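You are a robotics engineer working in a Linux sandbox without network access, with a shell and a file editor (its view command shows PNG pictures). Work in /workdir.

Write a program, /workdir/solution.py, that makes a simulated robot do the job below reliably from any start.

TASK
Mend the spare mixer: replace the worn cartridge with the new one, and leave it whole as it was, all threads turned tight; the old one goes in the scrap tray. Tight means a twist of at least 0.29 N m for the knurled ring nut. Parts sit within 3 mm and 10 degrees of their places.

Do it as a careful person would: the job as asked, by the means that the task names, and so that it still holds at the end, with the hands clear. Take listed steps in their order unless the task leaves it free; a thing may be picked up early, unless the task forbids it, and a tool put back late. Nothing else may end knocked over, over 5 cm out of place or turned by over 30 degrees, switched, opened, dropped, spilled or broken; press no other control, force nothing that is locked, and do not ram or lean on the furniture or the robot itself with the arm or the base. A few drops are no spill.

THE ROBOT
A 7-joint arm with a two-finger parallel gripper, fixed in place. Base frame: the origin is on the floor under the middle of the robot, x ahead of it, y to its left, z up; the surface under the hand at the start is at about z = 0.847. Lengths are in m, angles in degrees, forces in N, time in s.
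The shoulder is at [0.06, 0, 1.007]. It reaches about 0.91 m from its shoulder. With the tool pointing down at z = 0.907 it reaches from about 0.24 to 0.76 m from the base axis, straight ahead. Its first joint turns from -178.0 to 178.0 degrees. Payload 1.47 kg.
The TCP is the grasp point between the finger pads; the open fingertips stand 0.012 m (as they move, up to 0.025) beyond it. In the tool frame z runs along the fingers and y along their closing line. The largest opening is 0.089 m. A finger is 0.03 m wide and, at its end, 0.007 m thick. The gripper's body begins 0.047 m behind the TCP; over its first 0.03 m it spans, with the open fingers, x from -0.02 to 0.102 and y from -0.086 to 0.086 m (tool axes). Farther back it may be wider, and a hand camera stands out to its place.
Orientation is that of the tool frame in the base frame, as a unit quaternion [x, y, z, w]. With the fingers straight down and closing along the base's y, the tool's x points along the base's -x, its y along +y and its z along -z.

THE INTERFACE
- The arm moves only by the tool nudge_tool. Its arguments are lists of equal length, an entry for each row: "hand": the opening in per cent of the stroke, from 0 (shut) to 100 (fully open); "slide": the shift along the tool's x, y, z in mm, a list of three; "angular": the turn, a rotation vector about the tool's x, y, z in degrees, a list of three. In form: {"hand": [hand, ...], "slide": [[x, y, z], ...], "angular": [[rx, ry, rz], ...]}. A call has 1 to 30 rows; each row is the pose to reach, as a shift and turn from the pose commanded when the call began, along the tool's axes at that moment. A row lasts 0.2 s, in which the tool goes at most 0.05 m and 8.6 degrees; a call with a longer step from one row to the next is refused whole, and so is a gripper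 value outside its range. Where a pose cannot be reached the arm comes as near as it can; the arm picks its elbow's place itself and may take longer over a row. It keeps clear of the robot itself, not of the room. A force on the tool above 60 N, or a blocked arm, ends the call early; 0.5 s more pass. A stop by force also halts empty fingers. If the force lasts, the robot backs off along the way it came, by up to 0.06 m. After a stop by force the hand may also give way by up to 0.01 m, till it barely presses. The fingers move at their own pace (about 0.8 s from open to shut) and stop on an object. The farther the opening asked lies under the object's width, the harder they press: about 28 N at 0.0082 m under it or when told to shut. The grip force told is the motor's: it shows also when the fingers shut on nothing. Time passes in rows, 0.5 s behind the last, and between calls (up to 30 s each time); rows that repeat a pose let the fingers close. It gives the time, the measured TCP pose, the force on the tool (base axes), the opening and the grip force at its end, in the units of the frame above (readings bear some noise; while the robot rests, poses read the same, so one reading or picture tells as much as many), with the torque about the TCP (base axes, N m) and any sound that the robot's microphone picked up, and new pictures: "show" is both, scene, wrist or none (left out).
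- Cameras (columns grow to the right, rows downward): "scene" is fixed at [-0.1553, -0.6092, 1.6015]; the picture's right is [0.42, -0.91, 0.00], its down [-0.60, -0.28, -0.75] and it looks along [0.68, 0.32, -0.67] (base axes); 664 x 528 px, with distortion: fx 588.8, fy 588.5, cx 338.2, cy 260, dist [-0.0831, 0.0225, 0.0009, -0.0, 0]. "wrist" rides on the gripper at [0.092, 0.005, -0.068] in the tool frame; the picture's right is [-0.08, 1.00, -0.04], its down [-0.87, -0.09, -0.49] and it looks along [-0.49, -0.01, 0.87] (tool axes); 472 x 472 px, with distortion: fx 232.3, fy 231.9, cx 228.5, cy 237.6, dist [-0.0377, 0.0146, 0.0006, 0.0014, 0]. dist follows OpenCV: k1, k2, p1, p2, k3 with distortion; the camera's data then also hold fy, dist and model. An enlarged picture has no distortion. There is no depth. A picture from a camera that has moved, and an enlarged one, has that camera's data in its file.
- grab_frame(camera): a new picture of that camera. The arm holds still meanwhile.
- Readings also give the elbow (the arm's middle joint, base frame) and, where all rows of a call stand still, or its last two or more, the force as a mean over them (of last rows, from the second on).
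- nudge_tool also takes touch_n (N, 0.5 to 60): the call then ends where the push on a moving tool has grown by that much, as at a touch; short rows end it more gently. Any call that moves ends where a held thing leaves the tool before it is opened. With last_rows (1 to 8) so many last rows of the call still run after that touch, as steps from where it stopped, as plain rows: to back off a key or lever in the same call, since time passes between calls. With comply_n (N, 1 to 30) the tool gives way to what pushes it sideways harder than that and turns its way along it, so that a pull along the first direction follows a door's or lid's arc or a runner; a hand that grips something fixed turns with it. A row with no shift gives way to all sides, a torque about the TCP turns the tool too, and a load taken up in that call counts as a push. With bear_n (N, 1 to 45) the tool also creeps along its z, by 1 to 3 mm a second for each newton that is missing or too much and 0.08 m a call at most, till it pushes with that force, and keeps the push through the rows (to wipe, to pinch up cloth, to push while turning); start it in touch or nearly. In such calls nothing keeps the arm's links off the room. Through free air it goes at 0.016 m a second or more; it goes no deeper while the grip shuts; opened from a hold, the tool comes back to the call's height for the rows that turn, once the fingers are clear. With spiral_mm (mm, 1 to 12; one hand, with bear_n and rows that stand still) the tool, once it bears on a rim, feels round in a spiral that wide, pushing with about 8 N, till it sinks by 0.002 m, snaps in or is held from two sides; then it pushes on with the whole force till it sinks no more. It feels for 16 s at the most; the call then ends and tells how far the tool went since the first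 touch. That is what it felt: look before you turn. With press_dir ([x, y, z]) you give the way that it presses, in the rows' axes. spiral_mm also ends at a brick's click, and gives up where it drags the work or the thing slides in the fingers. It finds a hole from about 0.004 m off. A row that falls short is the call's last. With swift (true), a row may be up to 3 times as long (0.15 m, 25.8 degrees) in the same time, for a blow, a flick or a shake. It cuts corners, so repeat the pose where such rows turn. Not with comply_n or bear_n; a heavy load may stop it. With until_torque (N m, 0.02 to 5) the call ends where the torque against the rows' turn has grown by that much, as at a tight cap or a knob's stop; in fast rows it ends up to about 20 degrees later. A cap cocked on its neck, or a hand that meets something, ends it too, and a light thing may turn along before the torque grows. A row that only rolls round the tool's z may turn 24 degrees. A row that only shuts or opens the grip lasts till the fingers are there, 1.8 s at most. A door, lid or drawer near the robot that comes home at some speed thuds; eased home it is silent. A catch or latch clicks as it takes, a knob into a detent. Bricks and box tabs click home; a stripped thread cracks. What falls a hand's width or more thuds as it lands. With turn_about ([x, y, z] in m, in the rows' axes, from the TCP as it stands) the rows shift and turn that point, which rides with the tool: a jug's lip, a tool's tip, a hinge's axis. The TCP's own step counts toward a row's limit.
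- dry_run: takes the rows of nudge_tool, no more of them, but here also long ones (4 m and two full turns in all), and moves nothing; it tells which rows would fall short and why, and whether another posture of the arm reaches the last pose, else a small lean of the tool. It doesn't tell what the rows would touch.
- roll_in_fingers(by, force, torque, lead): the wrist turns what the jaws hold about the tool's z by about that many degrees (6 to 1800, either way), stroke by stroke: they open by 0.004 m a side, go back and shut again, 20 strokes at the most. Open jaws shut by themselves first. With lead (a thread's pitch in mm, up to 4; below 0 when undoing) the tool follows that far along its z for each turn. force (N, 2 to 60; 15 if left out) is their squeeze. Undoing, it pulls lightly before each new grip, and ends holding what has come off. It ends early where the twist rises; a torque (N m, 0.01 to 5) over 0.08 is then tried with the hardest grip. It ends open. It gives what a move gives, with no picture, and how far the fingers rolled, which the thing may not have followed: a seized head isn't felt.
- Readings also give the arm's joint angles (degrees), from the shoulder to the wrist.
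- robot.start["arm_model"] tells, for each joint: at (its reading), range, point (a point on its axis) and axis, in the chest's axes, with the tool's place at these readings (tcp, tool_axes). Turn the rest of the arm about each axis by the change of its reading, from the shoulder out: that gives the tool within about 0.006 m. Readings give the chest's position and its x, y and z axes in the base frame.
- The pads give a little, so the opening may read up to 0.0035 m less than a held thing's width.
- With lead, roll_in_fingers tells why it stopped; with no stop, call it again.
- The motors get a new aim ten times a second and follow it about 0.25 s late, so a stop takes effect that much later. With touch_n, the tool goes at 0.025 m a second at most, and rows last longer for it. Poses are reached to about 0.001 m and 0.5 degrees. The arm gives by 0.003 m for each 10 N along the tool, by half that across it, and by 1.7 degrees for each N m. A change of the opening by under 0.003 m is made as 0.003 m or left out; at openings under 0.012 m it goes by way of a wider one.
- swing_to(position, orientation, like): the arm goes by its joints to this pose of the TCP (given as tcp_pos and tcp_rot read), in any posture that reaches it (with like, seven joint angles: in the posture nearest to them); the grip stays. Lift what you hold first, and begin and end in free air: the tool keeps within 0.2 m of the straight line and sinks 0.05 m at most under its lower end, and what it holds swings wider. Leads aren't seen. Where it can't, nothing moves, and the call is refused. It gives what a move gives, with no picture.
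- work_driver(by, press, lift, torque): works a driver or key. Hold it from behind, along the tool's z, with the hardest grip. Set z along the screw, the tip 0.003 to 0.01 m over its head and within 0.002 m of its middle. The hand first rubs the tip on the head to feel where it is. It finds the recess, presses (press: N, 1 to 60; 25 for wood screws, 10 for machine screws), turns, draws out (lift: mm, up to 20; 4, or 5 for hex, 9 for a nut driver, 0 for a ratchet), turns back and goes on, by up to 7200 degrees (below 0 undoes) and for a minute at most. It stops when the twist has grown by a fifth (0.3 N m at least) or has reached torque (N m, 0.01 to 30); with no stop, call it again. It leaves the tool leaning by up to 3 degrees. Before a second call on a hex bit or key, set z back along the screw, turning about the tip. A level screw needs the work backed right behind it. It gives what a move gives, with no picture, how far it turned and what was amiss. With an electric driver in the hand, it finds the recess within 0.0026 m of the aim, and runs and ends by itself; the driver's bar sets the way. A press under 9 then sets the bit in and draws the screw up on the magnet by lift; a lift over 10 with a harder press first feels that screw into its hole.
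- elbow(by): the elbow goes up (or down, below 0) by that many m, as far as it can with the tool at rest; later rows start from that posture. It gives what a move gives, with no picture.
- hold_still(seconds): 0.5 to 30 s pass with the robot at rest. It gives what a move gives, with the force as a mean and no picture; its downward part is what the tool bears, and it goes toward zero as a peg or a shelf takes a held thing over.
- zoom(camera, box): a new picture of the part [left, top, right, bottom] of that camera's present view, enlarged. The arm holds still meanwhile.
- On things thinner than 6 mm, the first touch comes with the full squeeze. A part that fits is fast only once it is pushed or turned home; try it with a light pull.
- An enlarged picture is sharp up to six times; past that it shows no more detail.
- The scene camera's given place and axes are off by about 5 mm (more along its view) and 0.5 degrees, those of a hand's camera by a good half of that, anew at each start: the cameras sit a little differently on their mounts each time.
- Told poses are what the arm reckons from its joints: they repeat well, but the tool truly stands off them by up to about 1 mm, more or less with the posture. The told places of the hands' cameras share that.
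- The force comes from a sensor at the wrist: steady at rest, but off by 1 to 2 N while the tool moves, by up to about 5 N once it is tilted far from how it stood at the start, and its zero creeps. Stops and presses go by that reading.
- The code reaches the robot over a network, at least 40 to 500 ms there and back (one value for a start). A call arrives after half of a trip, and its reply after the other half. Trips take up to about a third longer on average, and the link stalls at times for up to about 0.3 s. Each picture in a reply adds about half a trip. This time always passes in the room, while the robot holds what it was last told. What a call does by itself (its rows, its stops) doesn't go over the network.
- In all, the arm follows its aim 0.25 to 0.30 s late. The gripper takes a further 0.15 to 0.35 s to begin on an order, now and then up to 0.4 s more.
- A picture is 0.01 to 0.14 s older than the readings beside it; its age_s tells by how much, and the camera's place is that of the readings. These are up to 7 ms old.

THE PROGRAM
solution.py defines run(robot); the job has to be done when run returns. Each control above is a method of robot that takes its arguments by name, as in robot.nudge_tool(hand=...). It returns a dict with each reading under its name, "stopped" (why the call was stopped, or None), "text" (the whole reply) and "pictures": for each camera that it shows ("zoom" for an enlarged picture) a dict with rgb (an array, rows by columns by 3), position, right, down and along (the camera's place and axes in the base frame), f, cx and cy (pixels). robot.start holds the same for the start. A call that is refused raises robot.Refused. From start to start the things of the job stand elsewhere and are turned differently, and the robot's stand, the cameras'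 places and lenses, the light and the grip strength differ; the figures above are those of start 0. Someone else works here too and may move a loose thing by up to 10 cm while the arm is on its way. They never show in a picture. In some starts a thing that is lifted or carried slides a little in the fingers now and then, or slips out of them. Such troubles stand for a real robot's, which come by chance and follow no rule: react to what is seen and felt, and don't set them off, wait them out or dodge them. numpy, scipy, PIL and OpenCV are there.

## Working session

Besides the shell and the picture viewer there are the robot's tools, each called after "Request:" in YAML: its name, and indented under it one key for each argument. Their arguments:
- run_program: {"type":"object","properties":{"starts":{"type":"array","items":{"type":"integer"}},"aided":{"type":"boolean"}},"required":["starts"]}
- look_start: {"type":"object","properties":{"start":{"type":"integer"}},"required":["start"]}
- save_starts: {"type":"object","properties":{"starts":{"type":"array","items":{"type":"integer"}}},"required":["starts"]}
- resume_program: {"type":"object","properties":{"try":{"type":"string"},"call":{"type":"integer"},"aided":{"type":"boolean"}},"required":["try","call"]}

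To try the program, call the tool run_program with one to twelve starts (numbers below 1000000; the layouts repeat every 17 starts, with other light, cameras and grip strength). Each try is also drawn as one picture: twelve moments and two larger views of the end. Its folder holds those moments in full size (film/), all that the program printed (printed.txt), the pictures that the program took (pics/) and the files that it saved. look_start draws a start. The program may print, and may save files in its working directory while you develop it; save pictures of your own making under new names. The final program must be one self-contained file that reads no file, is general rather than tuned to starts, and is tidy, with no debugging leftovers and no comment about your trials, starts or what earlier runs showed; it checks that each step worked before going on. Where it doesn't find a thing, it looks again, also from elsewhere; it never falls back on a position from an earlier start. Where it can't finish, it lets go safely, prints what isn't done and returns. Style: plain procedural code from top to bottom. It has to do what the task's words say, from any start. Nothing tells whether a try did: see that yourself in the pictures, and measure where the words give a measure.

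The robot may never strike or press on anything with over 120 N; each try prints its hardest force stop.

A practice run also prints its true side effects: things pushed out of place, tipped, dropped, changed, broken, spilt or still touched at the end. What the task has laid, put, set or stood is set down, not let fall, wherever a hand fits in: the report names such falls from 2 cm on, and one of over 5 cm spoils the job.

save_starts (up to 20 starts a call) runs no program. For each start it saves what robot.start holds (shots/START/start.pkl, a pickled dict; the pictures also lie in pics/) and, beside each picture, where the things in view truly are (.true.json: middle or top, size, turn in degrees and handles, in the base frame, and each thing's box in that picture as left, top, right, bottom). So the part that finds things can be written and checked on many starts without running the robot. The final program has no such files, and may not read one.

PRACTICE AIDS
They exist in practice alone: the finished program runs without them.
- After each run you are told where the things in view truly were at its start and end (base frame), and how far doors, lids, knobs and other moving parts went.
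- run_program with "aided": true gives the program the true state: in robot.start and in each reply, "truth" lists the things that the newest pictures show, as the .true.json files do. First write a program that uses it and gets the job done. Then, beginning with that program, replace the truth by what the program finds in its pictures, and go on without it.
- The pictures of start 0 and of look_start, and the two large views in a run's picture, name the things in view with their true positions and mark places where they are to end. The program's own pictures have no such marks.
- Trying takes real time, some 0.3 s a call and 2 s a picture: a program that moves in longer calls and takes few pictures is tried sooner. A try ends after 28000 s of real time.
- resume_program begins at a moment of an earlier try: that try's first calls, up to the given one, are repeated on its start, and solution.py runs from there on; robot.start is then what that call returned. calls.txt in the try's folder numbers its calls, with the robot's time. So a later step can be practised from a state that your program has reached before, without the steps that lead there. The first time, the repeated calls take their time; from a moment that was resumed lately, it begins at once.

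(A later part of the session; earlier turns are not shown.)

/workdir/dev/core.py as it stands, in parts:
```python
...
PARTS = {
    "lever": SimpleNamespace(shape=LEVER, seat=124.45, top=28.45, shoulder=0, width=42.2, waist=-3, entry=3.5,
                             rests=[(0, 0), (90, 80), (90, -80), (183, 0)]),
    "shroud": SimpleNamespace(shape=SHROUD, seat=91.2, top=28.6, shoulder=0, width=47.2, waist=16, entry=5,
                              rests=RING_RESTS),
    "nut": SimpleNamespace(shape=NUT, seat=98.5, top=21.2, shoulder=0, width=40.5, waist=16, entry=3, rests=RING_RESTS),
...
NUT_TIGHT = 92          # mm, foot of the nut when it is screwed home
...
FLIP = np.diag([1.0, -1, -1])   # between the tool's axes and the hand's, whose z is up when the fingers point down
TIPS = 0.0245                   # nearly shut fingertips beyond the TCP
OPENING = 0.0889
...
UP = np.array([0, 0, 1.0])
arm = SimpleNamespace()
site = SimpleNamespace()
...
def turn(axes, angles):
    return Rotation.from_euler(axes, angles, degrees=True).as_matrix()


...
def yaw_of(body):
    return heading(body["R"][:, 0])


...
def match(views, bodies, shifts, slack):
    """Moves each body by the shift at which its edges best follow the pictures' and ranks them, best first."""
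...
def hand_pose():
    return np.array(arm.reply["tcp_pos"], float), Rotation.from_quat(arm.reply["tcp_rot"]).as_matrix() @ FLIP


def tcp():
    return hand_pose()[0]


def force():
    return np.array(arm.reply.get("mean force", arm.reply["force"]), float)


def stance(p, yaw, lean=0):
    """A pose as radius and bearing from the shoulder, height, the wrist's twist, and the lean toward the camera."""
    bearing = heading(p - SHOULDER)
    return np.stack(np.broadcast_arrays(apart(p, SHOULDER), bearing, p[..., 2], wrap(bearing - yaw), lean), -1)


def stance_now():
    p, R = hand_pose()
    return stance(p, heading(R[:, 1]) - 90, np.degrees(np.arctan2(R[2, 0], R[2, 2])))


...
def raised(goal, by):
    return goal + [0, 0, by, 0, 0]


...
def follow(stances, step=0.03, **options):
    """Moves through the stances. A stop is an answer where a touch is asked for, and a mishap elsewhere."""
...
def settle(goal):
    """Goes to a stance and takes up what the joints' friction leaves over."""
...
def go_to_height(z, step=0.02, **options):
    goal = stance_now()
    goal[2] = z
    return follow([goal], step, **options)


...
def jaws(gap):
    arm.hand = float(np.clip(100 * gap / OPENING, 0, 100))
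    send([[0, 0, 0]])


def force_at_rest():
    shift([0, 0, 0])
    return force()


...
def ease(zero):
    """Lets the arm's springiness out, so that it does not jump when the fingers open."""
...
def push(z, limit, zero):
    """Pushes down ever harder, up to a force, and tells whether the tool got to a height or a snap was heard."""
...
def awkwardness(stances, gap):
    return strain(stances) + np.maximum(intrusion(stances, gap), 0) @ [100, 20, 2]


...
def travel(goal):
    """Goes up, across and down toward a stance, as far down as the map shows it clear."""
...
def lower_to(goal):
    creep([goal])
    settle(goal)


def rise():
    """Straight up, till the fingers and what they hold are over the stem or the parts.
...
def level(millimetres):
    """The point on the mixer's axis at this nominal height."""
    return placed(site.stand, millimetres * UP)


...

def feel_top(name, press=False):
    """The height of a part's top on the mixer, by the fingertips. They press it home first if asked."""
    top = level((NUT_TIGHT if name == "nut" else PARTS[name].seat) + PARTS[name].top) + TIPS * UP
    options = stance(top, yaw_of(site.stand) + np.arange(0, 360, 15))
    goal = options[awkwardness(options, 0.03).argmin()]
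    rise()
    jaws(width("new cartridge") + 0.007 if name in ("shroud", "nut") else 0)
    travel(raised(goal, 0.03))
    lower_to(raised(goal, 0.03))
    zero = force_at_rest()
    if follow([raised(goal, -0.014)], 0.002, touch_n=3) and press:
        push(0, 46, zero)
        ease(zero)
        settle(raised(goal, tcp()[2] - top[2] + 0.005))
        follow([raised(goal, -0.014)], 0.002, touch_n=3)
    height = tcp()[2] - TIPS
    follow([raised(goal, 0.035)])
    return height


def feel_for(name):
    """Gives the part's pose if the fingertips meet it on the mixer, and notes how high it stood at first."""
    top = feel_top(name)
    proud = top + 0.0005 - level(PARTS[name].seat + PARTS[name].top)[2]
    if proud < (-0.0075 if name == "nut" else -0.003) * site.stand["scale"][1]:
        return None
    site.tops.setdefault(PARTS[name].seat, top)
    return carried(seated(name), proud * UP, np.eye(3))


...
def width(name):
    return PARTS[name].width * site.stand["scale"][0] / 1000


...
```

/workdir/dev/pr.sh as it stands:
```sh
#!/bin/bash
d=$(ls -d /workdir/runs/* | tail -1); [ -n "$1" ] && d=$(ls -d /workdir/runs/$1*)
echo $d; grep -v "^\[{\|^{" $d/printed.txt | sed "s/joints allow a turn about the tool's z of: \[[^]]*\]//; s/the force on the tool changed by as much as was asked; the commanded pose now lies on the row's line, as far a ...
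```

```bash
cd /workdir && grep -v "^\[{" runs/025_start150/printed.txt | cut -c1-700
```

```text
0 24.4 2 23.9 z 767.6 events 3 [(2, [], [466.5, -386.6, 768.7], [-0.6, 0.2, 1.0]), (13, ['142'], [466.2, -385.7, 767.8], [-0.4, 0.2, 0.1]), (21, ['122'], [467.3, -386.1, 767.6], [-0.6, -0.4, 1.9])]
7.5 24.4 2 24.4 z 767.6 events 1 [(7, [], [464.5, -385.7, 768.9], [-1.6, 0.3, 0.2])]
15 24.4 2 23.9 z 767.6 events 4 [(17, ['108'], [467.2, -386.2, 768.1], [0.5, 0.2, 0.7]), (23, ['95'], [466.7, -386.0, 768.1], [0.5, -0.1, -0.1]), (30, ['106'], [466.6, -386.5, 767.6], [-1.3, 1.4, 4.2]), (34, [], [466.5, -385.9, 767.6], [-0.3, 0.5, 3.0])]
22.5 24.4 2 23.9 z 767.6 events 0 []
45 24.4 2 23.9 z 767.6 events 0 []
90 24.4 2 23.9 z 767.6 events 3 [(0, ['75'], [466.8, -386.9, 767.6], [0.3, 0.8, 3.2]), (6, ['74'], [466.5, -386.4, 767.6], [1.0, 0.0, 0.5]), (9, ['70'], [465.6, -385.5, 767.6], [0.6, 0.0, 0.5])]
0 30 2 29.9 z 767.4 events 0 []
0 36 2 35.9 z 766.9 events 6 [(1, [], [466.4, -386.0, 766.5], [0.5, -0.2, 0.6]), (6, [], [466.7, -385.7, 766.7], [0.3, 0.1, 0.6]), (19, [], [466.0, -386.1, 766.7], [0.2, 0.2, 1.1]), (24, [], [466.2, -386.6, 766.7], [0.1, 0.0, 0.7]), (26, [], [466.4, -387.1, 766.6], [0.3, -0.2, 0.8]), (30, [], [466.4, -385.8, 766.7], [0.3, 0.0, 0.8])]
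0 21 2 21.3 z 767.7 events 0 []
0 24.4 1 23.9 z 767.6 events 0 []
0 24.4 2 23.9 z 767.6 events 1 [(0, ['80'], [465.8, -387.3, 767.6], [0.1, -0.1, 1.6])]
                                                                                                                                                                                                                                                                                                                                                                                                                                                                                                                                                                                                                                                                                                                            
```

```bash
cd /workdir && for s in 137 138 144 146 147 150; do bash dev/pr.sh 023_start$s 150 | sed -n '/persist(refit, shroud)/,/persist(refit, lever)/p' | grep -v "inspect\|best_grip\|grasp\|weigh" ; done; grep -h "adopt" runs/02[13]*/printed.txt runs/01[5-7]*/printed.txt | sed 's/.* s\[/[/' | awk '{printf "%.0f %.0f\n", substr($1,2), $2}' | sort | uniq -c | sort -k3 -n | head -50
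```

```text
>persist(refit, shroud)
  ! heard: snap | stopped in row 22: TOUCH t1305 p[ 453.6 -399.8  950. ] w110 l0 F[-1.4  1.1 -0.1] g49.7 j30
  push(0.9550, 12, [-0.56, 0.33, 0.19]) = True t1305 p[ 453.6 -399.8  950. ] w110 l0 F[-1.4  1.1 -0.1] g49.7 j30 
  ease([-0.56, 0.33, 0.19]) = None t1305 p[ 453.6 -399.8  950. ] w110 l0 F[-1.4  1.1 -0.1] g49.7 j30 
 put_on() = None t1307 p[ 453.8 -399.7  951.3] w110 l1 F[-0.6  0.4 -0.1] g69.9 j30 
 feel_top(shroud) = 0.9518 t1328 p[ 453.2 -399.4 1010. ] w80 l-0 F[-0.5 -0.2 -0.7] g25.6 j26 
The shroud is home, -0.1 mm off the former height.
>persist(refit, lever)
>persist(refit, shroud)
  ! stopped in row 24: TOUCH t797 p[ 428.3 -522.1  886.1] w-26 l0 F[-1.   0.3 -0.1] g51.5 j-2
  push(0.8898, 12, [-0.5, -0.39, -0.68]) = True t797 p[ 428.3 -522.1  886.1] w-26 l0 F[-1.   0.3 -0.1] g51.5 j-2 
  ease([-0.5, -0.39, -0.68]) = None t797 p[ 428.3 -522.1  886.1] w-26 l0 F[-1.   0.3 -0.1] g51.5 j-2 
 put_on() = None t799 p[ 428.3 -522.1  886.1] w-26 l0 F[-0.7 -0.1 -0.1] g71.7 j-2 
   ! heard: snap t828 p[ 427.  -521.9  913.9] w4 l1 F[-4.5  5.4 33.8] g24.1 j2
  push(0, 46, [-0.55, -0.28, -0.24]) = True t828 p[ 427.  -521.9  913.9] w4 l1 F[-4.5  5.4 33.8] g24.1 j2 
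   ! stopped in row 3: the held thing left the tool; the commanded pose is now the measured one t835 p[ 426.4 -519.9  914.2] w4 l0 F[ 0.5 -2.2  4.8] g
  ease([-0.55, -0.28, -0.24]) = None t836 p[ 426.3 -520.   915.6] w4 l0 F[-0.6 -0.3 -0.4] g25.2 j2 
 feel_top(shroud) = 0.8899 t841 p[ 427.4 -521.8  948.7] w4 l0 F[-0.6 -0.3 -0.1] g25.2 j2 
The shroud is home, +0.2 mm off the former height.
>persist(refit, lever)
>persist(refit, shroud)
  ! stopped in row 20: TOUCH t826 p[ 598.  -240.8  774. ] w-106 l-0 F[0.5 0.4 0.6] g46.1 j-12
  push(0.7761, 12, [0.73, 0.05, -0.45]) = True t826 p[ 598.  -240.8  774. ] w-106 l-0 F[0.5 0.4 0.6] g46.1 j-12 
  ease([0.73, 0.05, -0.45]) = None t826 p[ 598.  -240.8  774. ] w-106 l-0 F[0.5 0.4 0.6] g46.1 j-12 
 put_on() = None t827 p[ 597.9 -240.8  773.9] w-106 l-0 F[0.7 0.1 0. ] g65.9 j-12 
   ! heard: snap t851 p[ 600.2 -239.9  794.1] w44 l0 F[-4.1  3.3 16.5] g26.4 j3
  push(0, 46, [0.91, -0.17, -0.05]) = True t851 p[ 600.2 -239.9  794.1] w44 l0 F[-4.1  3.3 16.5] g26.4 j3 
  ease([0.91, -0.17, -0.05]) = None t855 p[ 598.  -240.4  794.5] w44 l0 F[ 1.9 -1.7  2.4] g24.0 j4 
 feel_top(shroud) = 0.7702 t861 p[ 597.1 -240.5  828.7] w44 l0 F[ 1.  -0.1  0. ] g24.0 j4 
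The shroud is home, +0.4 mm off the former height.
>persist(refit, lever)
>persist(refit, shroud)
  ! stopped in row 22: TOUCH t815 p[ 568.8 -274.7  813.3] w-6 l0 F[-0.4 -1.   0.4] g47.2 j3
  push(0.8155, 12, [-0.31, -0.67, -0.35]) = True t815 p[ 568.8 -274.7  813.3] w-6 l0 F[-0.4 -1.   0.4] g47.2 j3 
  ease([-0.31, -0.67, -0.35]) = None t815 p[ 568.8 -274.7  813.3] w-6 l0 F[-0.4 -1.   0.4] g47.2 j3 
 put_on() = None t816 p[ 568.7 -274.7  813.3] w-6 l0 F[-0.4 -0.9  0. ] g67.2 j3 
   ! heard: snap t844 p[ 569.3 -274.   837.6] w-7 l1 F[-9.7  5.4 37.2] g22.8 j4
  push(0, 46, [-0.19, -0.52, -0.01]) = True t844 p[ 569.3 -274.   837.6] w-7 l1 F[-9.7  5.4 37.2] g22.8 j4 
   ! stopped in row 3: the held thing left the tool; the commanded pose is now the measured one t848 p[ 567.9 -273.3  837.9] w-6 l1 F[ 3.7 -1.8  6.4] 
  ease([-0.19, -0.52, -0.01]) = None t849 p[ 567.8 -273.2  839.9] w-6 l1 F[-0.2 -0.5 -0.1] g25.2 j4 
 feel_top(shroud) = 0.8132 t854 p[ 568.2 -274.1  873. ] w-7 l0 F[-0.1 -0.5 -0.1] g25.2 j4 
The shroud is home, +0.0 mm off the former height.
>persist(refit, lever)
>persist(refit, shroud)
  ! stopped in row 23: TOUCH t793 p[ 579.9 -226.9  936.6] w86 l-0 F[-0.1  0.5  0.6] g48.4 j0
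  push(0.9406, 12, [0.32, 0.51, -0.6]) = True t793 p[ 579.9 -226.9  936.6] w86 l-0 F[-0.1  0.5  0.6] g48.4 j0 
  ease([0.32, 0.51, -0.6]) = None t793 p[ 579.9 -226.9  936.6] w86 l-0 F[-0.1  0.5  0.6] g48.4 j0 
 put_on() = None t794 p[ 579.9 -226.9  936.6] w85 l-0 F[0.2 0.5 0.1] g68.4 j0 
   ! heard: snap t811 p[ 579.3 -227.7  962.4] w40 l0 F[-1.9  1.2  9.6] g25.6 j-2
  push(0, 46, [0.35, 0.3, -0.17]) = True t811 p[ 579.3 -227.7  962.4] w40 l0 F[-1.9  1.2  9.6] g25.6 j-2 
  ease([0.35, 0.3, -0.17]) = None t815 p[ 578.9 -227.9  962.5] w40 l0 F[0.1 0.3 2.7] g25.2 j-2 
 feel_top(shroud) = 0.9382 t820 p[ 580.2 -227.4  996.9] w40 l0 F[ 0.2  0.  -0.2] g25.2 j-2 
The shroud is home, +0.1 mm off the former height.
>persist(refit, lever)
>persist(refit, shroud)
  ! stopped in row 19: TOUCH t730 p[ 466.3 -386.5  747.3] w4 l0 F[0.7 0.  0.6] g44.7 j-28
  push(0.7506, 12, [0.59, 0.09, -0.05]) = True t730 p[ 466.3 -386.5  747.3] w4 l0 F[0.7 0.  0.6] g44.7 j-28 
  ease([0.59, 0.09, -0.05]) = None t730 p[ 466.3 -386.5  747.3] w4 l0 F[0.7 0.  0.6] g44.7 j-28 
 put_on() = None t731 p[ 466.3 -386.5  747.3] w4 l0 F[ 0.7 -0.   0.5] g65.3 j-28 
   ! heard: snap t747 p[ 466.3 -385.7  767.5] w4 l0 F[-4.   4.5 15.2] g23.9 j-28
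  push(0, 46, [0.61, -0.06, 0.36]) = True t747 p[ 466.3 -385.7  767.5] w4 l0 F[-4.   4.5 15.2] g23.9 j-28 
  ease([0.61, -0.06, 0.36]) = None t749 p[ 465.6 -385.6  767.6] w4 l0 F[ 2.  -0.3  2.6] g23.9 j-28 
 feel_top(shroud) = 0.7432 t755 p[ 465.9 -385.7  802.3] w4 l0 F[0.5 0.  0.1] g23.7 j-29 
The shroud is home, +0.5 mm off the former height.
>persist(refit, lever)
      1 86 80
      1 88 84
      3 86 84
     16 96 84
      3 87 85
     21 86 85
      1 87 86
      1 88 86
      1 96 86
      5 94 86
      5 97 86
      2 100 93
      3 101 93
      1 101 94
      4 95 94
      4 96 94
      1 96 95
      2 99 99
      1 104 100
      2 105 100
      2 99 100
      8 100 100
      3 102 101
      4 101 101
     14 102 102
      2 107 107
      1 107 108
      3 108 108
      5 109 109
      1 109 110
      3 110 111
```

```bash
cd /workdir && cat > dev/touch1.py <<'EOF'


def run(robot):
    import re
    vars(arm).update(robot=robot, reply=robot.start, hand=100*robot.start["finger_gap"]/OPENING, load=None, snapped=False, mount=np.zeros(6))
    np.set_printoptions(precision=1, suppress=True, linewidth=200)
    rng=np.random.default_rng(1)
    s0=stance_now(); yaw=s0[1]-s0[3]
    axis=np.array([0.4661,-0.3862,s0[2]-0.03])
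    global send
    _send=send; ev=[]
    def send(*a,**k):
        st=_send(*a,**k)
        if 'limit' in (st or ''): ev.append(re.findall(r'at (\d+) N',st)[0])
        return st
    for gap,step,n in [(24.4,2,25),(30,2,50),(27.5,2,35),(24.4,1,40),(24.4,0,10),(30,0,10)]:
      for dyaw in (0,15,90):
        try: follow([raised(stance(axis,yaw+dyaw),0.009)])
        except Mishap: pass
        jaws(0.05); jaws(gap/1000)
        ev.clear(); zs=[]
        for k in range(n):
            off=rng.normal(0,0.0003,3)*[1,1,0]
            goal=stance(axis+off,yaw+dyaw)
            try: follow([raised(goal,0.003+rng.random()*0.002)])
            except Mishap as e: ev.append('up'); continue
            st=follow([raised(goal,-0.014)],(step or 1)/1000,touch_n=3) or ''
            zs.append(tcp()[2]*1000)
            if 'limit' not in st and (np.linalg.norm(force())>3 or tcp()[2]>0.7685): ev.append('jolt')
            if not step:
                arm.snapped=False
                push(0,46,np.zeros(3)); ease(np.zeros(3))
        print(gap,step,dyaw,n,round(arm.reply["finger_gap"]*1000,1),'z',round(np.median(zs),1),round(np.std(zs),2),'events',len(ev),ev)
    go_to_height(0.8)
    print(' '*3000)
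EOF
cat dev/core.py dev/touch1.py > solution.py
```

```text
(no output)
```

Request:
resume_program:
  try: "023_start150"
  call: 93
  aided: true

```text
start 150: the program ran to its end; ended at 2633 s after 1873 calls; force stops 11, the hardest at 156 N; side effects: the hand isn't clear of mixer worn; picture: runs/026_start150/film.png
truly, at the start (base frame, m): new cartridge middle [0.303, -0.436, 0.668], turned 33.0 degrees; chrome shroud middle [0.465, -0.386, 0.73], turned -138.0 degrees; mixer lever middle [0.446, -0.366, 0.761], turned -138.0 degrees; scrap tray top [0.348, -0.575, 0.645], turned 153.0 degrees; toothpaste tube middle [0.178, -0.393, 0.717], turned 139.0 degrees; scrap tray middle [0.348, -0.575, 0.652], turned 153.0 degrees
truly, at the end (base frame, m): new cartridge middle [0.303, -0.436, 0.668], turned 33.0 degrees; chrome shroud middle [0.466, -0.386, 0.73], turned -134.0 degrees; mixer lever middle [0.503, -0.234, 0.656], turned -86.0 degrees; worn cartridge middle [0.464, -0.386, 0.736], turned -136.0 degrees; scrap tray top [0.348, -0.575, 0.645], turned 153.0 degrees; scrap tray middle [0.348, -0.575, 0.652], turned 153.0 degrees; toothpaste tube middle [0.178, -0.393, 0.717], turned 139.0 degrees; leaflet middle [0.598, -0.705, 0.761], turned -125.0 degrees
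```

```bash
cd /workdir && grep -v "^\[{" runs/026_start150/printed.txt | cut -c1-300 | sed 's/ *$//'
```

```text
24.4 2 0 25 24.4 z 767.6 0.22 events 2 ['jolt', '156']
24.4 2 15 25 23.9 z 767.6 0.1 events 0 []
24.4 2 90 25 23.9 z 767.6 0.1 events 1 ['98']
30 2 0 50 29.9 z 767.4 0.11 events 3 ['137', 'jolt', '110']
30 2 15 50 29.9 z 767.4 1.07 events 2 ['jolt', '124']
30 2 90 50 29.6 z 767.4 1.01 events 3 ['jolt', '82', '79']
27.5 2 0 35 27.6 z 767.5 0.1 events 0 []
27.5 2 15 35 27.6 z 767.5 0.18 events 0 []
27.5 2 90 35 28.1 z 767.5 0.12 events 0 []
24.4 1 0 40 24.7 z 767.6 0.1 events 0 []
24.4 1 15 40 24.7 z 767.6 0.11 events 1 ['jolt']
24.4 1 90 40 24.7 z 767.6 0.12 events 1 ['60']
24.4 0 0 10 24.7 z 767.6 0.08 events 0 []
24.4 0 15 10 24.4 z 767.6 0.13 events 1 ['77']
24.4 0 90 10 24.4 z 767.5 0.14 events 2 ['up', '79']
30 0 0 10 65.3 z 767.4 0.15 events 2 ['122', 'up']
30 0 15 10 29.9 z 767.4 0.12 events 1 ['up']
30 0 90 10 29.6 z 767.4 0.15 events 0 []
```

```bash
cd /workdir && cat > dev/touch2.py <<'EOF'


def run(robot):
    import re
    vars(arm).update(robot=robot, reply=robot.start, hand=100*robot.start["finger_gap"]/OPENING, load=None, snapped=False, mount=np.zeros(6))
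    np.set_printoptions(precision=1, suppress=True, linewidth=200)
    rng=np.random.default_rng(1)
    s0=stance_now(); yaw=s0[1]-s0[3]
    axis=tcp()
    follow([raised(s0,-0.044)],0.001,touch_n=3)
    axis[2]=tcp()[2]; print(axis*1000, robot.start["finger_gap"])
    for lean,side,depth,n in CONDS:
        ev=[]
        for k in range(n):
            R1=turn("ZYX",[yaw+(0,15,90)[k*3//n],-lean,side])
            base=axis+UP*0.015*np.radians(abs(lean)+abs(side))
            if k%(n//3)==0:
                try: follow([raised(stance_now(),0.006),raised(stance(axis,yaw+(0,15,90)[k*3//n]),0.006)])
                except Mishap: ev.append('up')
            pts=[]
            for c in range(5):
                off=rng.normal(0,0.0003,3)*[1,1,0]
                pts+=[base+off+UP*d/1000 for d in (1.5,1.5,-depth/3,-depth,-depth,-depth/3)]
            p,R=hand_pose()
            st=send(1000*(np.array(pts[1:]+pts[:1])-p)@R@FLIP,[Rotation.from_matrix(R.T@R1).as_rotvec(degrees=True)@FLIP]*30)
            if st: ev.append((re.findall(r'at (\d+) N',st) or [st[:50]])[0])
        print('lean',lean,'side',side,'depth',depth,'calls',n,'events',len(ev),ev)
    go_to_height(axis[2]+0.1)
    print(' '*3000)
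EOF
(cat dev/core.py; echo "CONDS=[(0,0,3,30),(2,0,3,30),(-2,0,3,30),(0,1.5,3,30),(0,0,1.5,30)]"; cat dev/touch2.py) > solution.py
```

```text
(no output)
```

Request:
resume_program:
  try: "023_start150"
  call: 93
  aided: true

```text
start 150: the program ran to its end; ended at 1199 s after 168 calls; force stops 9, the hardest at 201 N; side effects: none; picture: runs/027_start150/film.png
truly, at the start (base frame, m): new cartridge middle [0.303, -0.436, 0.668], turned 33.0 degrees; chrome shroud middle [0.465, -0.386, 0.73], turned -138.0 degrees; mixer lever middle [0.446, -0.366, 0.761], turned -138.0 degrees; scrap tray top [0.348, -0.575, 0.645], turned 153.0 degrees; toothpaste tube middle [0.178, -0.393, 0.717], turned 139.0 degrees; scrap tray middle [0.348, -0.575, 0.652], turned 153.0 degrees
truly, at the end (base frame, m): new cartridge middle [0.303, -0.436, 0.668], turned 33.0 degrees; chrome shroud middle [0.466, -0.386, 0.73], turned -141.0 degrees; mixer lever middle [0.503, -0.234, 0.656], turned -86.0 degrees; worn cartridge middle [0.464, -0.385, 0.736], turned -137.0 degrees; scrap tray top [0.348, -0.575, 0.645], turned 153.0 degrees; scrap tray middle [0.348, -0.575, 0.652], turned 153.0 degrees; toothpaste tube middle [0.178, -0.393, 0.717], turned 139.0 degrees; leaflet middle [0.598, -0.705, 0.761], turned -125.0 degrees
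```

```bash
cd /workdir && grep -v "^\[{" runs/027_start150/printed.txt | cut -c1-300 | sed 's/ *$//'; for s in 137 138 144 146 147 149 150; do echo $s; grep -h "feel_top(shroud)\|feel_top(nut)\|feel_top(lever)" runs/023_start$s/printed.txt | head -4 | cut -c1-40; grep adopt runs/023_start$s/printed.txt | tail -1 | sed 's/.* s\[/[/'; done
```

```text
[ 466.4 -386.   768. ] 0.0244
lean 0 side 0 depth 3 calls 30 events 8 ['187', '166', '65', '201', '196', '194', '80', '60']
lean 2 side 0 depth 3 calls 30 events 1 ['84']
lean -2 side 0 depth 3 calls 30 events 0 []
lean 0 side 1.5 depth 3 calls 30 events 0 []
lean 0 side 0 depth 1.5 calls 30 events 0 []

137
 feel_top(lever) = 0.9843 t109 p[ 453.2 
 feel_top(lever) = 0.9842 t146 p[ 453.8 
 feel_top(shroud) = 0.9519 t249 p[ 453.8
 feel_top(nut) = 0.9461 t323 p[ 453.4 -3
[104.6  99.7]
138
 feel_top(lever) = 0.9250 t88 p[ 426.7 -
 feel_top(lever) = 0.9251 t117 p[ 426.7 
 feel_top(shroud) = 0.8897 t195 p[ 427.8
 feel_top(nut) = 0.8839 t253 p[ 427.7 -5
[109.2 109.4]
144
 feel_top(lever) = 0.7975 t95 p[ 598.3 -
 feel_top(lever) = 0.7978 t122 p[ 598.6 
 feel_top(shroud) = 0.7698 t199 p[ 598.8
 feel_top(nut) = 0.7661 t245 p[ 597.7 -2
[96.7 86.1]
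146
 feel_top(lever) = 0.8457 t98 p[ 569.3 -
 feel_top(lever) = 0.8454 t127 p[ 568.7 
 feel_top(shroud) = 0.8132 t202 p[ 568.3
 feel_top(nut) = 0.8079 t254 p[ 569.2 -2
[99.9 99.5]
147
 feel_top(lever) = 0.9712 t92 p[ 579.9 -
 feel_top(lever) = 0.9712 t120 p[ 579.5 
 feel_top(shroud) = 0.9381 t194 p[ 579.6
 feel_top(nut) = 0.9329 t247 p[ 578.7 -2
[101.9 102. ]
149
 feel_top(lever) = 0.9127 t96 p[ 231.8 -
 feel_top(lever) = 0.9125 t122 p[ 231.5 
 feel_top(shroud) = 0.8821 t197 p[ 231.7
 feel_top(nut) = 0.8773 t245 p[ 232.7 -5
[95.  93.9]
150
 feel_top(lever) = 0.7703 t90 p[ 466.8 -
 feel_top(lever) = 0.7702 t119 p[ 467.1 
 feel_top(shroud) = 0.7427 t189 p[ 464.2
 feel_top(nut) = 0.7394 t237 p[ 466.2 -3
[95.8 83.8]
```

```bash
cd /workdir && cat > dev/callno.py <<'EOF'
import re,sys
for run in sys.argv[1:]:
    calls=[(int(l.split()[0]),float(l.split()[1])) for l in open(f'runs/{run}/calls.txt') if re.match(r'\d+ [\d.]+ s',l)]
    for l in open(f'runs/{run}/printed.txt'):
        m=re.search(r'feel_top\((.*?)\) = \S+ t(\d+)',l)
        if m:
            i=min(range(len(calls)),key=lambda i:abs(calls[i][1]-int(m[2])))
            print(run,m[1],calls[i-3:i+1])
EOF
python3 dev/callno.py 023_start150 023_start146 023_start144 | head -24; (cat dev/core.py; echo "CONDS=[(0,0,3,45),(0,0,8,15)]"; cat dev/touch2.py) > solution.py
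```

```text
023_start150 lever [(28, 83.3), (29, 84.5), (30, 88.6), (31, 89.6)]
023_start150 lever [(44, 113.1), (45, 114.2), (46, 118.3), (47, 119.3)]
023_start150 shroud [(92, 182.7), (93, 183.9), (94, 187.9), (95, 188.8)]
023_start150 nut [(126, 231.1), (127, 232.2), (128, 236.2), (129, 237.2)]
023_start150 worn cartridge [(208, 355.2), (209, 356.4), (210, 360.4), (211, 361.4)]
023_start150 new cartridge [(325, 537.7), (326, 538.5), (327, 540.1), (328, 541.1)]
023_start150 nut [(409, 681.1), (410, 682.3), (411, 686.2), (412, 687.2)]
023_start150 shroud [(456, 751.4), (457, 752.2), (458, 753.7), (459, 754.7)]
023_start150 lever [(510, 822.9), (511, 823.7), (512, 825.2), (513, 826.2)]
023_start146 lever [(34, 91.1), (35, 92.3), (36, 96.5), (37, 97.6)]
023_start146 lever [(50, 120.1), (51, 121.3), (52, 125.5), (53, 126.6)]
023_start146 shroud [(99, 195.6), (100, 196.9), (101, 200.9), (102, 202.0)]
023_start146 nut [(130, 247.3), (131, 248.2), (132, 249.4), (133, 253.5)]
023_start146 worn cartridge [(236, 414.6), (237, 415.9), (238, 420.1), (239, 422.0)]
023_start146 new cartridge [(362, 600.7), (363, 601.6), (364, 603.4), (365, 604.4)]
023_start146 nut [(457, 769.6), (458, 770.9), (459, 775.0), (460, 776.0)]
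023_start146 shroud [(508, 850.2), (509, 851.1), (510, 852.9), (511, 854.0)]
023_start146 lever [(563, 929.8), (564, 930.7), (565, 932.3), (566, 933.4)]
023_start144 lever [(33, 88.6), (34, 89.8), (35, 93.8), (36, 94.9)]
023_start144 lever [(47, 115.5), (48, 116.8), (49, 120.9), (50, 121.9)]
023_start144 shroud [(99, 192.8), (100, 194.0), (101, 198.1), (102, 199.2)]
023_start144 nut [(129, 239.2), (130, 240.5), (131, 244.2), (132, 245.3)]
023_start144 worn cartridge [(237, 396.6), (238, 397.9), (239, 402.1), (240, 403.2)]
023_start144 new cartridge [(360, 586.0), (361, 586.9), (362, 588.6), (363, 589.6)]
```

Request:
resume_program:
  try: "023_start150"
  call: 127
  aided: true

```text
start 150: the program ran to its end; ended at 649 s after 69 calls; force stops 1, the hardest at 186 N; side effects: none; picture: runs/028_start150/film.png
truly, at the start (base frame, m): new cartridge middle [0.303, -0.436, 0.668], turned 33.0 degrees; chrome shroud middle [0.465, -0.386, 0.73], turned -138.0 degrees; mixer lever middle [0.446, -0.366, 0.761], turned -138.0 degrees; scrap tray top [0.348, -0.575, 0.645], turned 153.0 degrees; toothpaste tube middle [0.178, -0.393, 0.717], turned 139.0 degrees; scrap tray middle [0.348, -0.575, 0.652], turned 153.0 degrees
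truly, at the end (base frame, m): new cartridge middle [0.303, -0.436, 0.668], turned 33.0 degrees; knurled ring nut middle [0.465, -0.386, 0.729], turned 57.0 degrees; chrome shroud middle [0.471, -0.157, 0.653], turned -140.0 degrees; mixer lever middle [0.503, -0.234, 0.656], turned -86.0 degrees; worn cartridge middle [0.464, -0.385, 0.736], turned -137.0 degrees; scrap tray top [0.348, -0.575, 0.645], turned 153.0 degrees; scrap tray middle [0.348, -0.575, 0.652], turned 153.0 degrees; toothpaste tube middle [0.178, -0.393, 0.717], turned 139.0 degrees; leaflet middle [0.598, -0.705, 0.761], turned -125.0 degrees
```

Request:
resume_program:
  try: "023_start150"
  call: 29
  aided: true

```text
start 150: the program ran to its end; ended at 503 s after 69 calls; force stops 0; side effects: none; picture: runs/029_start150/film.png
truly, at the start (base frame, m): new cartridge middle [0.303, -0.436, 0.668], turned 33.0 degrees; chrome shroud middle [0.465, -0.386, 0.73], turned -138.0 degrees; mixer lever middle [0.446, -0.366, 0.761], turned -138.0 degrees; scrap tray top [0.348, -0.575, 0.645], turned 153.0 degrees; soap refill bottle middle [0.3, -0.239, 0.734], turned 25.0 degrees; toothpaste tube middle [0.178, -0.393, 0.717], turned 139.0 degrees; scrap tray middle [0.348, -0.575, 0.652], turned 153.0 degrees
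truly, at the end (base frame, m): new cartridge middle [0.303, -0.436, 0.668], turned 33.0 degrees; chrome shroud middle [0.465, -0.386, 0.73], turned -138.0 degrees; mixer lever middle [0.446, -0.366, 0.761], turned -138.0 degrees; scrap tray top [0.348, -0.575, 0.645], turned 153.0 degrees; soap refill bottle middle [0.3, -0.239, 0.734], turned 25.0 degrees; scrap tray middle [0.348, -0.575, 0.652], turned 153.0 degrees; toothpaste tube middle [0.178, -0.393, 0.717], turned 139.0 degrees; leaflet middle [0.598, -0.705, 0.761], turned -125.0 degrees
```

Request:
resume_program:
  try: "023_start146"
  call: 100
  aided: true

```text
start 146: the program ran to its end; ended at 622 s after 69 calls; force stops 0; side effects: none; picture: runs/030_start146/film.png
truly, at the start (base frame, m): new cartridge middle [0.427, -0.373, 0.725], turned -148.0 degrees; chrome shroud middle [0.569, -0.275, 0.799], turned -127.0 degrees; mixer lever middle [0.546, -0.258, 0.835], turned -127.0 degrees; scrap tray top [0.516, -0.507, 0.697], turned -134.0 degrees; hand cream tube middle [0.294, -0.252, 0.768], turned 34.0 degrees
truly, at the end (base frame, m): new cartridge middle [0.427, -0.373, 0.725], turned -148.0 degrees; chrome shroud middle [0.569, -0.275, 0.799], turned -127.0 degrees; mixer lever middle [0.579, -0.092, 0.711], turned -115.0 degrees; worn cartridge middle [0.568, -0.274, 0.806], turned -127.0 degrees; scrap tray top [0.516, -0.507, 0.697], turned -134.0 degrees; scrap tray middle [0.516, -0.507, 0.706], turned -134.0 degrees; hand cream tube middle [0.294, -0.252, 0.768], turned 34.0 degrees; leaflet middle [0.795, -0.57, 0.834], turned -118.0 degrees
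```

Request:
resume_program:
  try: "023_start144"
  call: 100
  aided: true

```text
start 144: the program ran to its end; ended at 616 s after 69 calls; force stops 0; side effects: none; picture: runs/031_start144/film.png
truly, at the start (base frame, m): new cartridge middle [0.44, -0.384, 0.691], turned 118.0 degrees; chrome shroud middle [0.597, -0.239, 0.755], turned -128.0 degrees; mixer lever middle [0.576, -0.222, 0.787], turned -128.0 degrees; scrap tray top [0.385, -0.464, 0.668], turned -141.0 degrees; cream cleanser middle [0.26, -0.297, 0.768], turned -162.0 degrees
truly, at the end (base frame, m): new cartridge middle [0.44, -0.384, 0.691], turned 118.0 degrees; chrome shroud middle [0.597, -0.239, 0.755], turned -128.0 degrees; mixer lever middle [0.616, -0.105, 0.679], turned -38.0 degrees; worn cartridge middle [0.597, -0.238, 0.762], turned -128.0 degrees; scrap tray top [0.385, -0.464, 0.668], turned -141.0 degrees; leaflet middle [0.799, -0.403, 0.796], turned -120.0 degrees; deodorant can middle [0.843, -0.018, 0.744], turned -171.0 degrees; cream cleanser middle [0.26, -0.297, 0.768], turned -162.0 degrees; scrap tray middle [0.385, -0.464, 0.676], turned -141.0 degrees
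```

```bash
cd /workdir && for d in $(ls -d runs/* | tail -4); do echo $d; grep -v "^\[{" $d/printed.txt | cut -c1-300 | sed 's/ *$//'; done
```

```text
runs/028_start150
[ 465.7 -385.8  764.1] 0.0237
lean 0 side 0 depth 3 calls 45 events 0 []
lean 0 side 0 depth 8 calls 15 events 0 []

runs/029_start150
[ 467.1 -386.4  794.8] 0.0
lean 0 side 0 depth 3 calls 45 events 0 []
lean 0 side 0 depth 8 calls 15 events 0 []

runs/030_start146
[ 569.  -275.   837.6] 0.0248
lean 0 side 0 depth 3 calls 45 events 0 []
lean 0 side 0 depth 8 calls 15 events 0 []

runs/031_start144
[ 597.6 -241.2  794.2] 0.0243
lean 0 side 0 depth 3 calls 45 events 0 []
lean 0 side 0 depth 8 calls 15 events 0 []
```

```bash
cd /workdir && (cat dev/core.py; echo "CONDS=[(-3,0,10,45),(-3,0,2,45),(0,0,10,21)]"; cat dev/touch2.py) > solution.py; for s in 137 145; do bash dev/pr.sh 023_start$s 130 | awk '/^>persist/{print; next} /t[0-9]+ p/{match($0,/ t[0-9]+ p/); t=substr($0,RSTART+2,RLENGTH-4); if(t-last>45) print "   gap",t-last,substr($0,1,110); last=t}'; done
```

```text
>persist(find_mixer)
   gap 46  adopt(<p[ 454.  -399.4  831.2] yaw129.7 tilt0.0 sc0.83>, [-0.0002, -0.0002, -0.0013, -0.0023, 0.0001, -0.0002
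>persist(gauge_mixer)
>persist(find, new cartridge)
>persist(take_off, lever)
>persist(centre_on_shroud)
>persist(take_off, shroud)
>persist(take_off, nut)
   gap 215   !  t538 p[ 453.4 -399.8  952.1] w-120 l0 F[ 1.5 -1.3 -8. ] g42.4 j-4
   gap 129  unscrew() = None t667 p[ 453.8 -399.3 1031.4] w-120 l0 F[-0.1  0.3  0. ] g56.4 j-2 
>persist(scrap, worn cartridge)
>persist(refit, new cartridge)
>persist(screw_on, nut)
   gap 166   ! stopped in row 4: the torque grew by the amount asked; the commanded pose is now the measu t1201 p[ 453.4 
>persist(refit, shroud)
>persist(refit, lever)
>persist(empty_hand)
>persist(withdraw)
>persist(find_mixer)
>persist(gauge_mixer)
>persist(find, new cartridge)
>persist(take_off, lever)
>persist(centre_on_shroud)
>persist(take_off, shroud)
>persist(take_off, nut)
   gap 135   !  t472 p[ 639.8 -339.1  805.7] w-120 l-0 F[-0.  -0.1 -8.2] g38.8 j-25
   gap 49  unscrew() = None t521 p[ 639.8 -338.9  874.5] w-120 l-0 F[-0.8  0.6 -0.4] g51.4 j-24 
>persist(scrap, worn cartridge)
>persist(refit, new cartridge)
>persist(screw_on, nut)
   gap 193   ! stopped in row 4: the torque grew by the amount asked; the commanded pose is now the measu t1025 p[ 640.  
>persist(refit, shroud)
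>persist(refit, lever)
>persist(empty_hand)
>persist(withdraw)
```

Request:
resume_program:
  try: "023_start150"
  call: 93
  aided: true

```text
start 150: the program ran to its end; ended at 952 s after 123 calls; force stops 1, the hardest at 148 N; side effects: none; picture: runs/032_start150/film.png
truly, at the start (base frame, m): new cartridge middle [0.303, -0.436, 0.668], turned 33.0 degrees; chrome shroud middle [0.465, -0.386, 0.73], turned -138.0 degrees; mixer lever middle [0.446, -0.366, 0.761], turned -138.0 degrees; scrap tray top [0.348, -0.575, 0.645], turned 153.0 degrees; toothpaste tube middle [0.178, -0.393, 0.717], turned 139.0 degrees; scrap tray middle [0.348, -0.575, 0.652], turned 153.0 degrees
truly, at the end (base frame, m): new cartridge middle [0.303, -0.436, 0.668], turned 33.0 degrees; chrome shroud middle [0.466, -0.386, 0.73], turned -139.0 degrees; mixer lever middle [0.503, -0.234, 0.656], turned -86.0 degrees; worn cartridge middle [0.465, -0.385, 0.736], turned -138.0 degrees; scrap tray top [0.348, -0.575, 0.645], turned 153.0 degrees; scrap tray middle [0.348, -0.575, 0.652], turned 153.0 degrees; toothpaste tube middle [0.178, -0.393, 0.717], turned 139.0 degrees; leaflet middle [0.598, -0.705, 0.761], turned -125.0 degrees
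```

```bash
cd /workdir && for d in $(ls -d runs/* | tail -1); do echo $d; grep -v "^\[{" $d/printed.txt | cut -c1-300 | sed 's/ *$//'; done; bash dev/pr.sh 023_start139 190 | sed -n '/persist(take_off, nut)/,/persist(scrap/p' | head -50
```

```text
runs/032_start150
[ 466.4 -386.   768. ] 0.0244
lean -3 side 0 depth 10 calls 45 events 1 ['148']
lean -3 side 0 depth 2 calls 45 events 0 []
lean 0 side 0 depth 10 calls 21 events 0 []

>persist(take_off, nut)
 feel_top(nut) = 0.8374 t299 p[296.3 622.  895.6] w-44 l0 F[-0.6 -0.1  0.2] g25.2 j-20 
  free_arc() = (-120,-30) t299 p[296.3 622.  895.6] w-44 l0 F[-0.6 -0.1  0.2] g25.2 j-20 
  !  t361 p[297.4 622.  841.6] w-120 l-0 F[ 2.7  4.8 -6.1] g41.1 j-26
 unscrew() = None t517 p[297.1 621.8 922.5] w-120 l-0 F[-0.3 -0.3 -0.1] g54.4 j-23 
  best_grip(<p[296.7 621.9 821.2] yaw-126.2 tilt0.0 sc0.85>) = ([0.6655, 69.1653, 0.8477, -44.6161, 0.0],0.0410,[0.0, 0.0, 1.0]) t517 p[297.1 621.8 922.5] w-120 l-0 F[-0.3 -0.3 -0.1] g54.4 j
    step nut  t542 p[296.6 622.8 850.2] w-45 l-0 F[-0.3 -0.2 -0.4] g41.4 j-19 [-1. -7. -1.]
    step nut  t543 p[296.4 622.3 853.3] w-45 l-0 F[-0.5 -0.2 -0.8] g41.4 j-19 [ -1. -11.  -2.]
    step nut  t545 p[296.5 622.4 855.9] w-45 l-0 F[-0.5 -0.2 -0.9] g41.4 j-19 [ 6. -4. -1.]
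  pull(0.8546, [-0.66, 0.07, 0.22]) = True t545 p[296.5 622.4 855.9] w-45 l-0 F[-0.5 -0.2 -0.9] g41.4 j-19 
 grasp(nut) = True t547 p[295.8 622.  925.1] w-45 l0 F[-0.2 -0.4 -1.1] g41.4 j-18 
  weigh_up() = True t551 p[153.3 537.6 782.9] w-90 l-0 F[-0.8 -0.3 -0.5] g41.4 j-38 <p[  0.1  -0.  -27.8] yaw120.0 tilt0.2 sc0.93>
  ! stopped in row 7: TOUCH t557 p[151.2 537.1 749.3] w-90 l-0 F[-0.8 -0.3  0.5] g41.4 j-36
 set_down([0.1519, 0.5374, 0.7218], 170.2962) = None t563 p[152.  536.9 831.9] w-90 l-0 F[-0.2 -0.3  0. ] g61.1 j-41 
>persist(scrap, worn cartridge)
```

```bash
cd /workdir && python3 - <<'EOF'
s=open('dev/core.py').read()
old=s[s.index('def feel_top('):s.index('def feel_for(')]
new='''def feel_top(name, press=False):
    """The height of a part's top on the mixer, by the fingertips. They press it home first if asked.

    They come down on the shroud's thin top slightly tilted, edge first.
    """
    top = level((NUT_TIGHT if name == "nut" else PARTS[name].seat) + PARTS[name].top) + TIPS * UP
    options = stance(top, yaw_of(site.stand) + np.arange(0, 360, 15), -2.5 if name == "shroud" else 0)
    goal = options[awkwardness(options, 0.03).argmin()]
    rise()
    jaws(width("new cartridge") + 0.007 if name in ("shroud", "nut") else 0)
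    travel(raised(goal, 0.03))
    lower_to(raised(goal, 0.03))
    zero = force_at_rest()
    if follow([raised(goal, -0.014)], 0.001, touch_n=3) and press:
        push(0, 46, zero)
        ease(zero)
        settle(raised(goal, tcp()[2] - top[2] + 0.005))
        follow([raised(goal, -0.014)], 0.001, touch_n=3)
    height = tcp()[2] - TIPS
    follow([raised(goal, 0.035)])
    return height


'''
open('dev/core.py','w').write(s.replace(old,new))
EOF
bash dev/pr.sh 023_start139 170 | sed -n '/persist(screw_on, nut)/,/persist(refit, shroud/p' | head -30; bash dev/pr.sh 023_start151 170 | grep -B3 -A9 "not between"
```

```text
>persist(screw_on, nut)
 inspect(nut, [0.1511, 0.5371, 0.7322]) = <p[151.2 537.1 721.7] yaw-69.9 tilt0.0 sc0.95> t826 p[154.2 538.4 835.4] w5 l-0 F[-0.5  0.2  0.3] g70.3 j-21 
  best_grip(<p[151.2 537.1 721.7] yaw-69.9 tilt0.0 sc0.95>) = ([0.5448, 80.3615, 0.7482, -74.7311, 0.0],0.0410,[0.0, 0.0, 1.0]) t826 p[154.2 538.4 835.4] w5 l-0 F[-0.5  0
Trouble: the part is not between the fingers.
  swing([0.4122, 90.7182, 1.063, -140.0, 0.0]) = True t863 p[  55.8  412.  1063. ] w-140 l-0 F[-0.3  0.5  0.3] g88.8 j0 
  swing([0.5122, 30.7182, 1.063, 45.0, 0.0]) = True t880 p[ 500.2  261.9 1063. ] w45 l-0 F[-0.1  0.5  0. ] g88.8 j1 
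 survey() = None t884 p[ 343.1  299.6 1063.4] w140 l0 F[-0.2  0.2  0.6] g88.8 j-10 
 inspect(nut, [0.1512, 0.5371, 0.7324]) = None t899 p[154.2 538.4 835.7] w5 l-0 F[-0.1  0.2  0.4] g69.6 j-17 
Trouble: the nut is not where it was looked for.
  swing([0.4122, 90.7182, 1.063, -140.0, 0.0]) = True t913 p[  54.8  412.6 1063.1] w-140 l-0 F[-0.4 -0.2  0.8] g88.8 j-0 
  swing([0.5122, 30.7182, 1.063, 45.0, 0.0]) = True t930 p[ 500.8  261.3 1063.1] w45 l-0 F[ 0.  -0.3  0.3] g88.8 j1 
 survey() = None t934 p[ 342.7  300.6 1062.8] w140 l-0 F[ 0.1 -0.3  0.2] g88.8 j-11 
 likely_places(nut) = [[0.2069, 0.5524, 0.7218],[0.4669, 0.5424, 0.7218],[0.4119, 0.5124, 0.7218],[0.4769, 0.6624, 0.7218]] t934 p[ 342.7  300.6 1062.8] w140 l-0 F[ 0.1 -
 inspect(nut, [0.2069, 0.5524, 0.7218]) = <p[211.4 551.9 721.9] yaw-126.4 tilt0.0 sc0.97> t950 p[209.1 553.9 844.7] w-0 l0 F[-0.1  0.3  0. ] g69.9 j-14 
  best_grip(<p[211.4 551.9 721.9] yaw-126.4 tilt0.0 sc0.97>) = ([0.5723, 74.6563, 0.7484, -98.9226, 0.0],0.0410,[0.0, 0.0, 1.0]) t950 p[209.1 553.9 844.7] w-0 l0 F[-0.1  
  ! stopped in row 8: TOUCH t965 p[212.7 552.6 758.2] w-99 l0 F[0.5 0.1 1.1] g60.7 j-25
Trouble: the hand met something on its way.
  swing([0.4122, 98.7182, 1.063, -140.0, 0.0]) = True t978 p[  -2.   407.4 1063.2] w-140 l-0 F[0.  0.2 0.3] g88.8 j-2 
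  swing([0.5122, 38.7182, 1.063, 45.0, 0.0]) = True t996 p[ 459.7  320.9 1063.3] w45 l0 F[0.  0.2 0.1] g88.8 j9 
 survey() = None t1000 p[ 297.7  336.4 1062.9] w140 l-0 F[0.2 0.  0.2] g88.8 j-3 
 inspect(nut, [0.2114, 0.5519, 0.7326]) = <p[211.5 552.2 721.9] yaw-126.5 tilt0.0 sc0.94> t1013 p[214.7 551.4 844.8] w29 l-0 F[0.3 0.1 0.3] g69.9 j-14 
  best_grip(<p[211.5 552.2 721.9] yaw-126.5 tilt0.0 sc0.94>) = ([0.5709, 75.8784, 0.7526, 82.3622, 30.0],0.0410,[0.0, 0.0, 1.0]) t1013 p[214.7 551.4 844.8] w29 l-0 F[0.3 
 grasp(nut) = False t1044 p[190.  561.  838.4] w84 l30 F[ 0.8 -0.1 -0.6] g41.1 j11 
  weigh_up() = True t1053 p[117.5 487.7 787. ] w-71 l30 F[-0.2  0.2 -0.8] g41.1 j-7 <p[ -5.4  -0.  -32.9] yaw-116.4 tilt29.9 sc0.94>
  ! stopped in row 7: TOUCH t1058 p[117.6 487.1 752.7] w-71 l30 F[0.  0.2 0.5] g41.1 j-8
 set_down([0.1069, 0.4924, 0.7218], 154.5597) = None t1064 p[138.2 477.2 836.3] w-74 l30 F[-0.3  0.3  0.1] g60.7 j-7 
 inspect(nut, [0.1071, 0.4921, 0.7322]) = <p[105.9 492.5 721.8] yaw34.8 tilt0.0 sc0.95> t1077 p[109.9 489.9 835.3] w69 l-0 F[0.  0.4 0.4] g69.6 j-10 
  best_grip(<p[105.9 492.5 721.8] yaw34.8 tilt0.0 sc0.95>) = ([0.4946, 84.6737, 0.7483, 4.8707, 0.0],0.0410,[0.0, 0.0, 1.0]) t1077 p[109.9 489.9 835.3] w69 l-0 F[0.  0.4 
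 grasp(nut) = True t1106 p[105.7 492.2 834.2] w5 l-0 F[ 0.  -0.1 -0.2] g41.4 j-17 
  weigh_up() = True t1112 p[297.4 621.7 912.9] w-44 l-0 F[ 0.  -0.1 -0.5] g41.4 j-9 <p[ -0.1   0.  -26.4] yaw-45.1 tilt0.0 sc0.94>
>persist(screw_on, nut)
 inspect(nut, [0.6421, -0.0744, 0.7333]) = <p[642.3 -74.6 723.3] yaw37.0 tilt0.0 sc0.98> t780 p[637.5 -68.2 831.3] w-7 l0 F[0.5 0.  0.3] g69.9 j-16 
  best_grip(<p[642.3 -74.6 723.3] yaw37.0 tilt0.0 sc0.98>) = ([0.5871, -7.2972, 0.7498, -14.3463, 0.0],0.0413,[0.0, 0.0, 1.0]) t780 p[637.5 -68.2 831.3] w-7 l0 F[0.5 0.  
Trouble: the part is not between the fingers.
  swing([0.3965, -3.4578, 1.1022, -140.0, 0.0]) = True t813 p[ 455.8  -24.5 1101.5] w-140 l0 F[-0.4 -0.7  0.6] g88.8 j19 
  swing([0.4965, -63.4578, 1.1022, 45.0, 0.0]) = True t829 p[ 281.7 -443.8 1101.9] w45 l0 F[ 0.4 -0.4  0.6] g88.8 j3 
 survey() = None t833 p[ 328.  -291.9 1102.5] w140 l-0 F[ 0.8 -0.4  0.7] g88.8 j-8 
 inspect(nut, [0.6423, -0.0746, 0.7341]) = None t848 p[638.2 -68.2 832.3] w-7 l0 F[-0.4 -0.9  0.1] g69.9 j-16 
Trouble: the nut is not where it was looked for.
  swing([0.3965, -3.4578, 1.1022, -140.0, 0.0]) = True t861 p[ 455.9  -24.2 1101.7] w-140 l0 F[ 0.2 -0.5  0.3] g88.8 j19 
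  swing([0.4965, -63.4578, 1.1022, 45.0, 0.0]) = True t876 p[ 282.  -444.4 1101.6] w45 l0 F[-0.5 -0.8  0.7] g88.8 j6 
 survey() = None t880 p[ 327.  -291.2 1102.9] w140 l-0 F[-0.1 -0.7  0.3] g88.8 j-10 
 likely_places(nut) = [[0.7319, -0.0392, 0.7231],[0.6319, -0.4842, 0.7231],[0.4769, -0.3592, 0.7231],[0.4219, -0.2692, 0.7231]] t880 p[ 327.  -291.2 1102.9] w140 l-0 F[-0
```

```bash
cd /workdir && cp dev/core.py dev/core_v5.py && cat dev/core.py dev/dbg.py > solution.py
```

```text
(no output)
```

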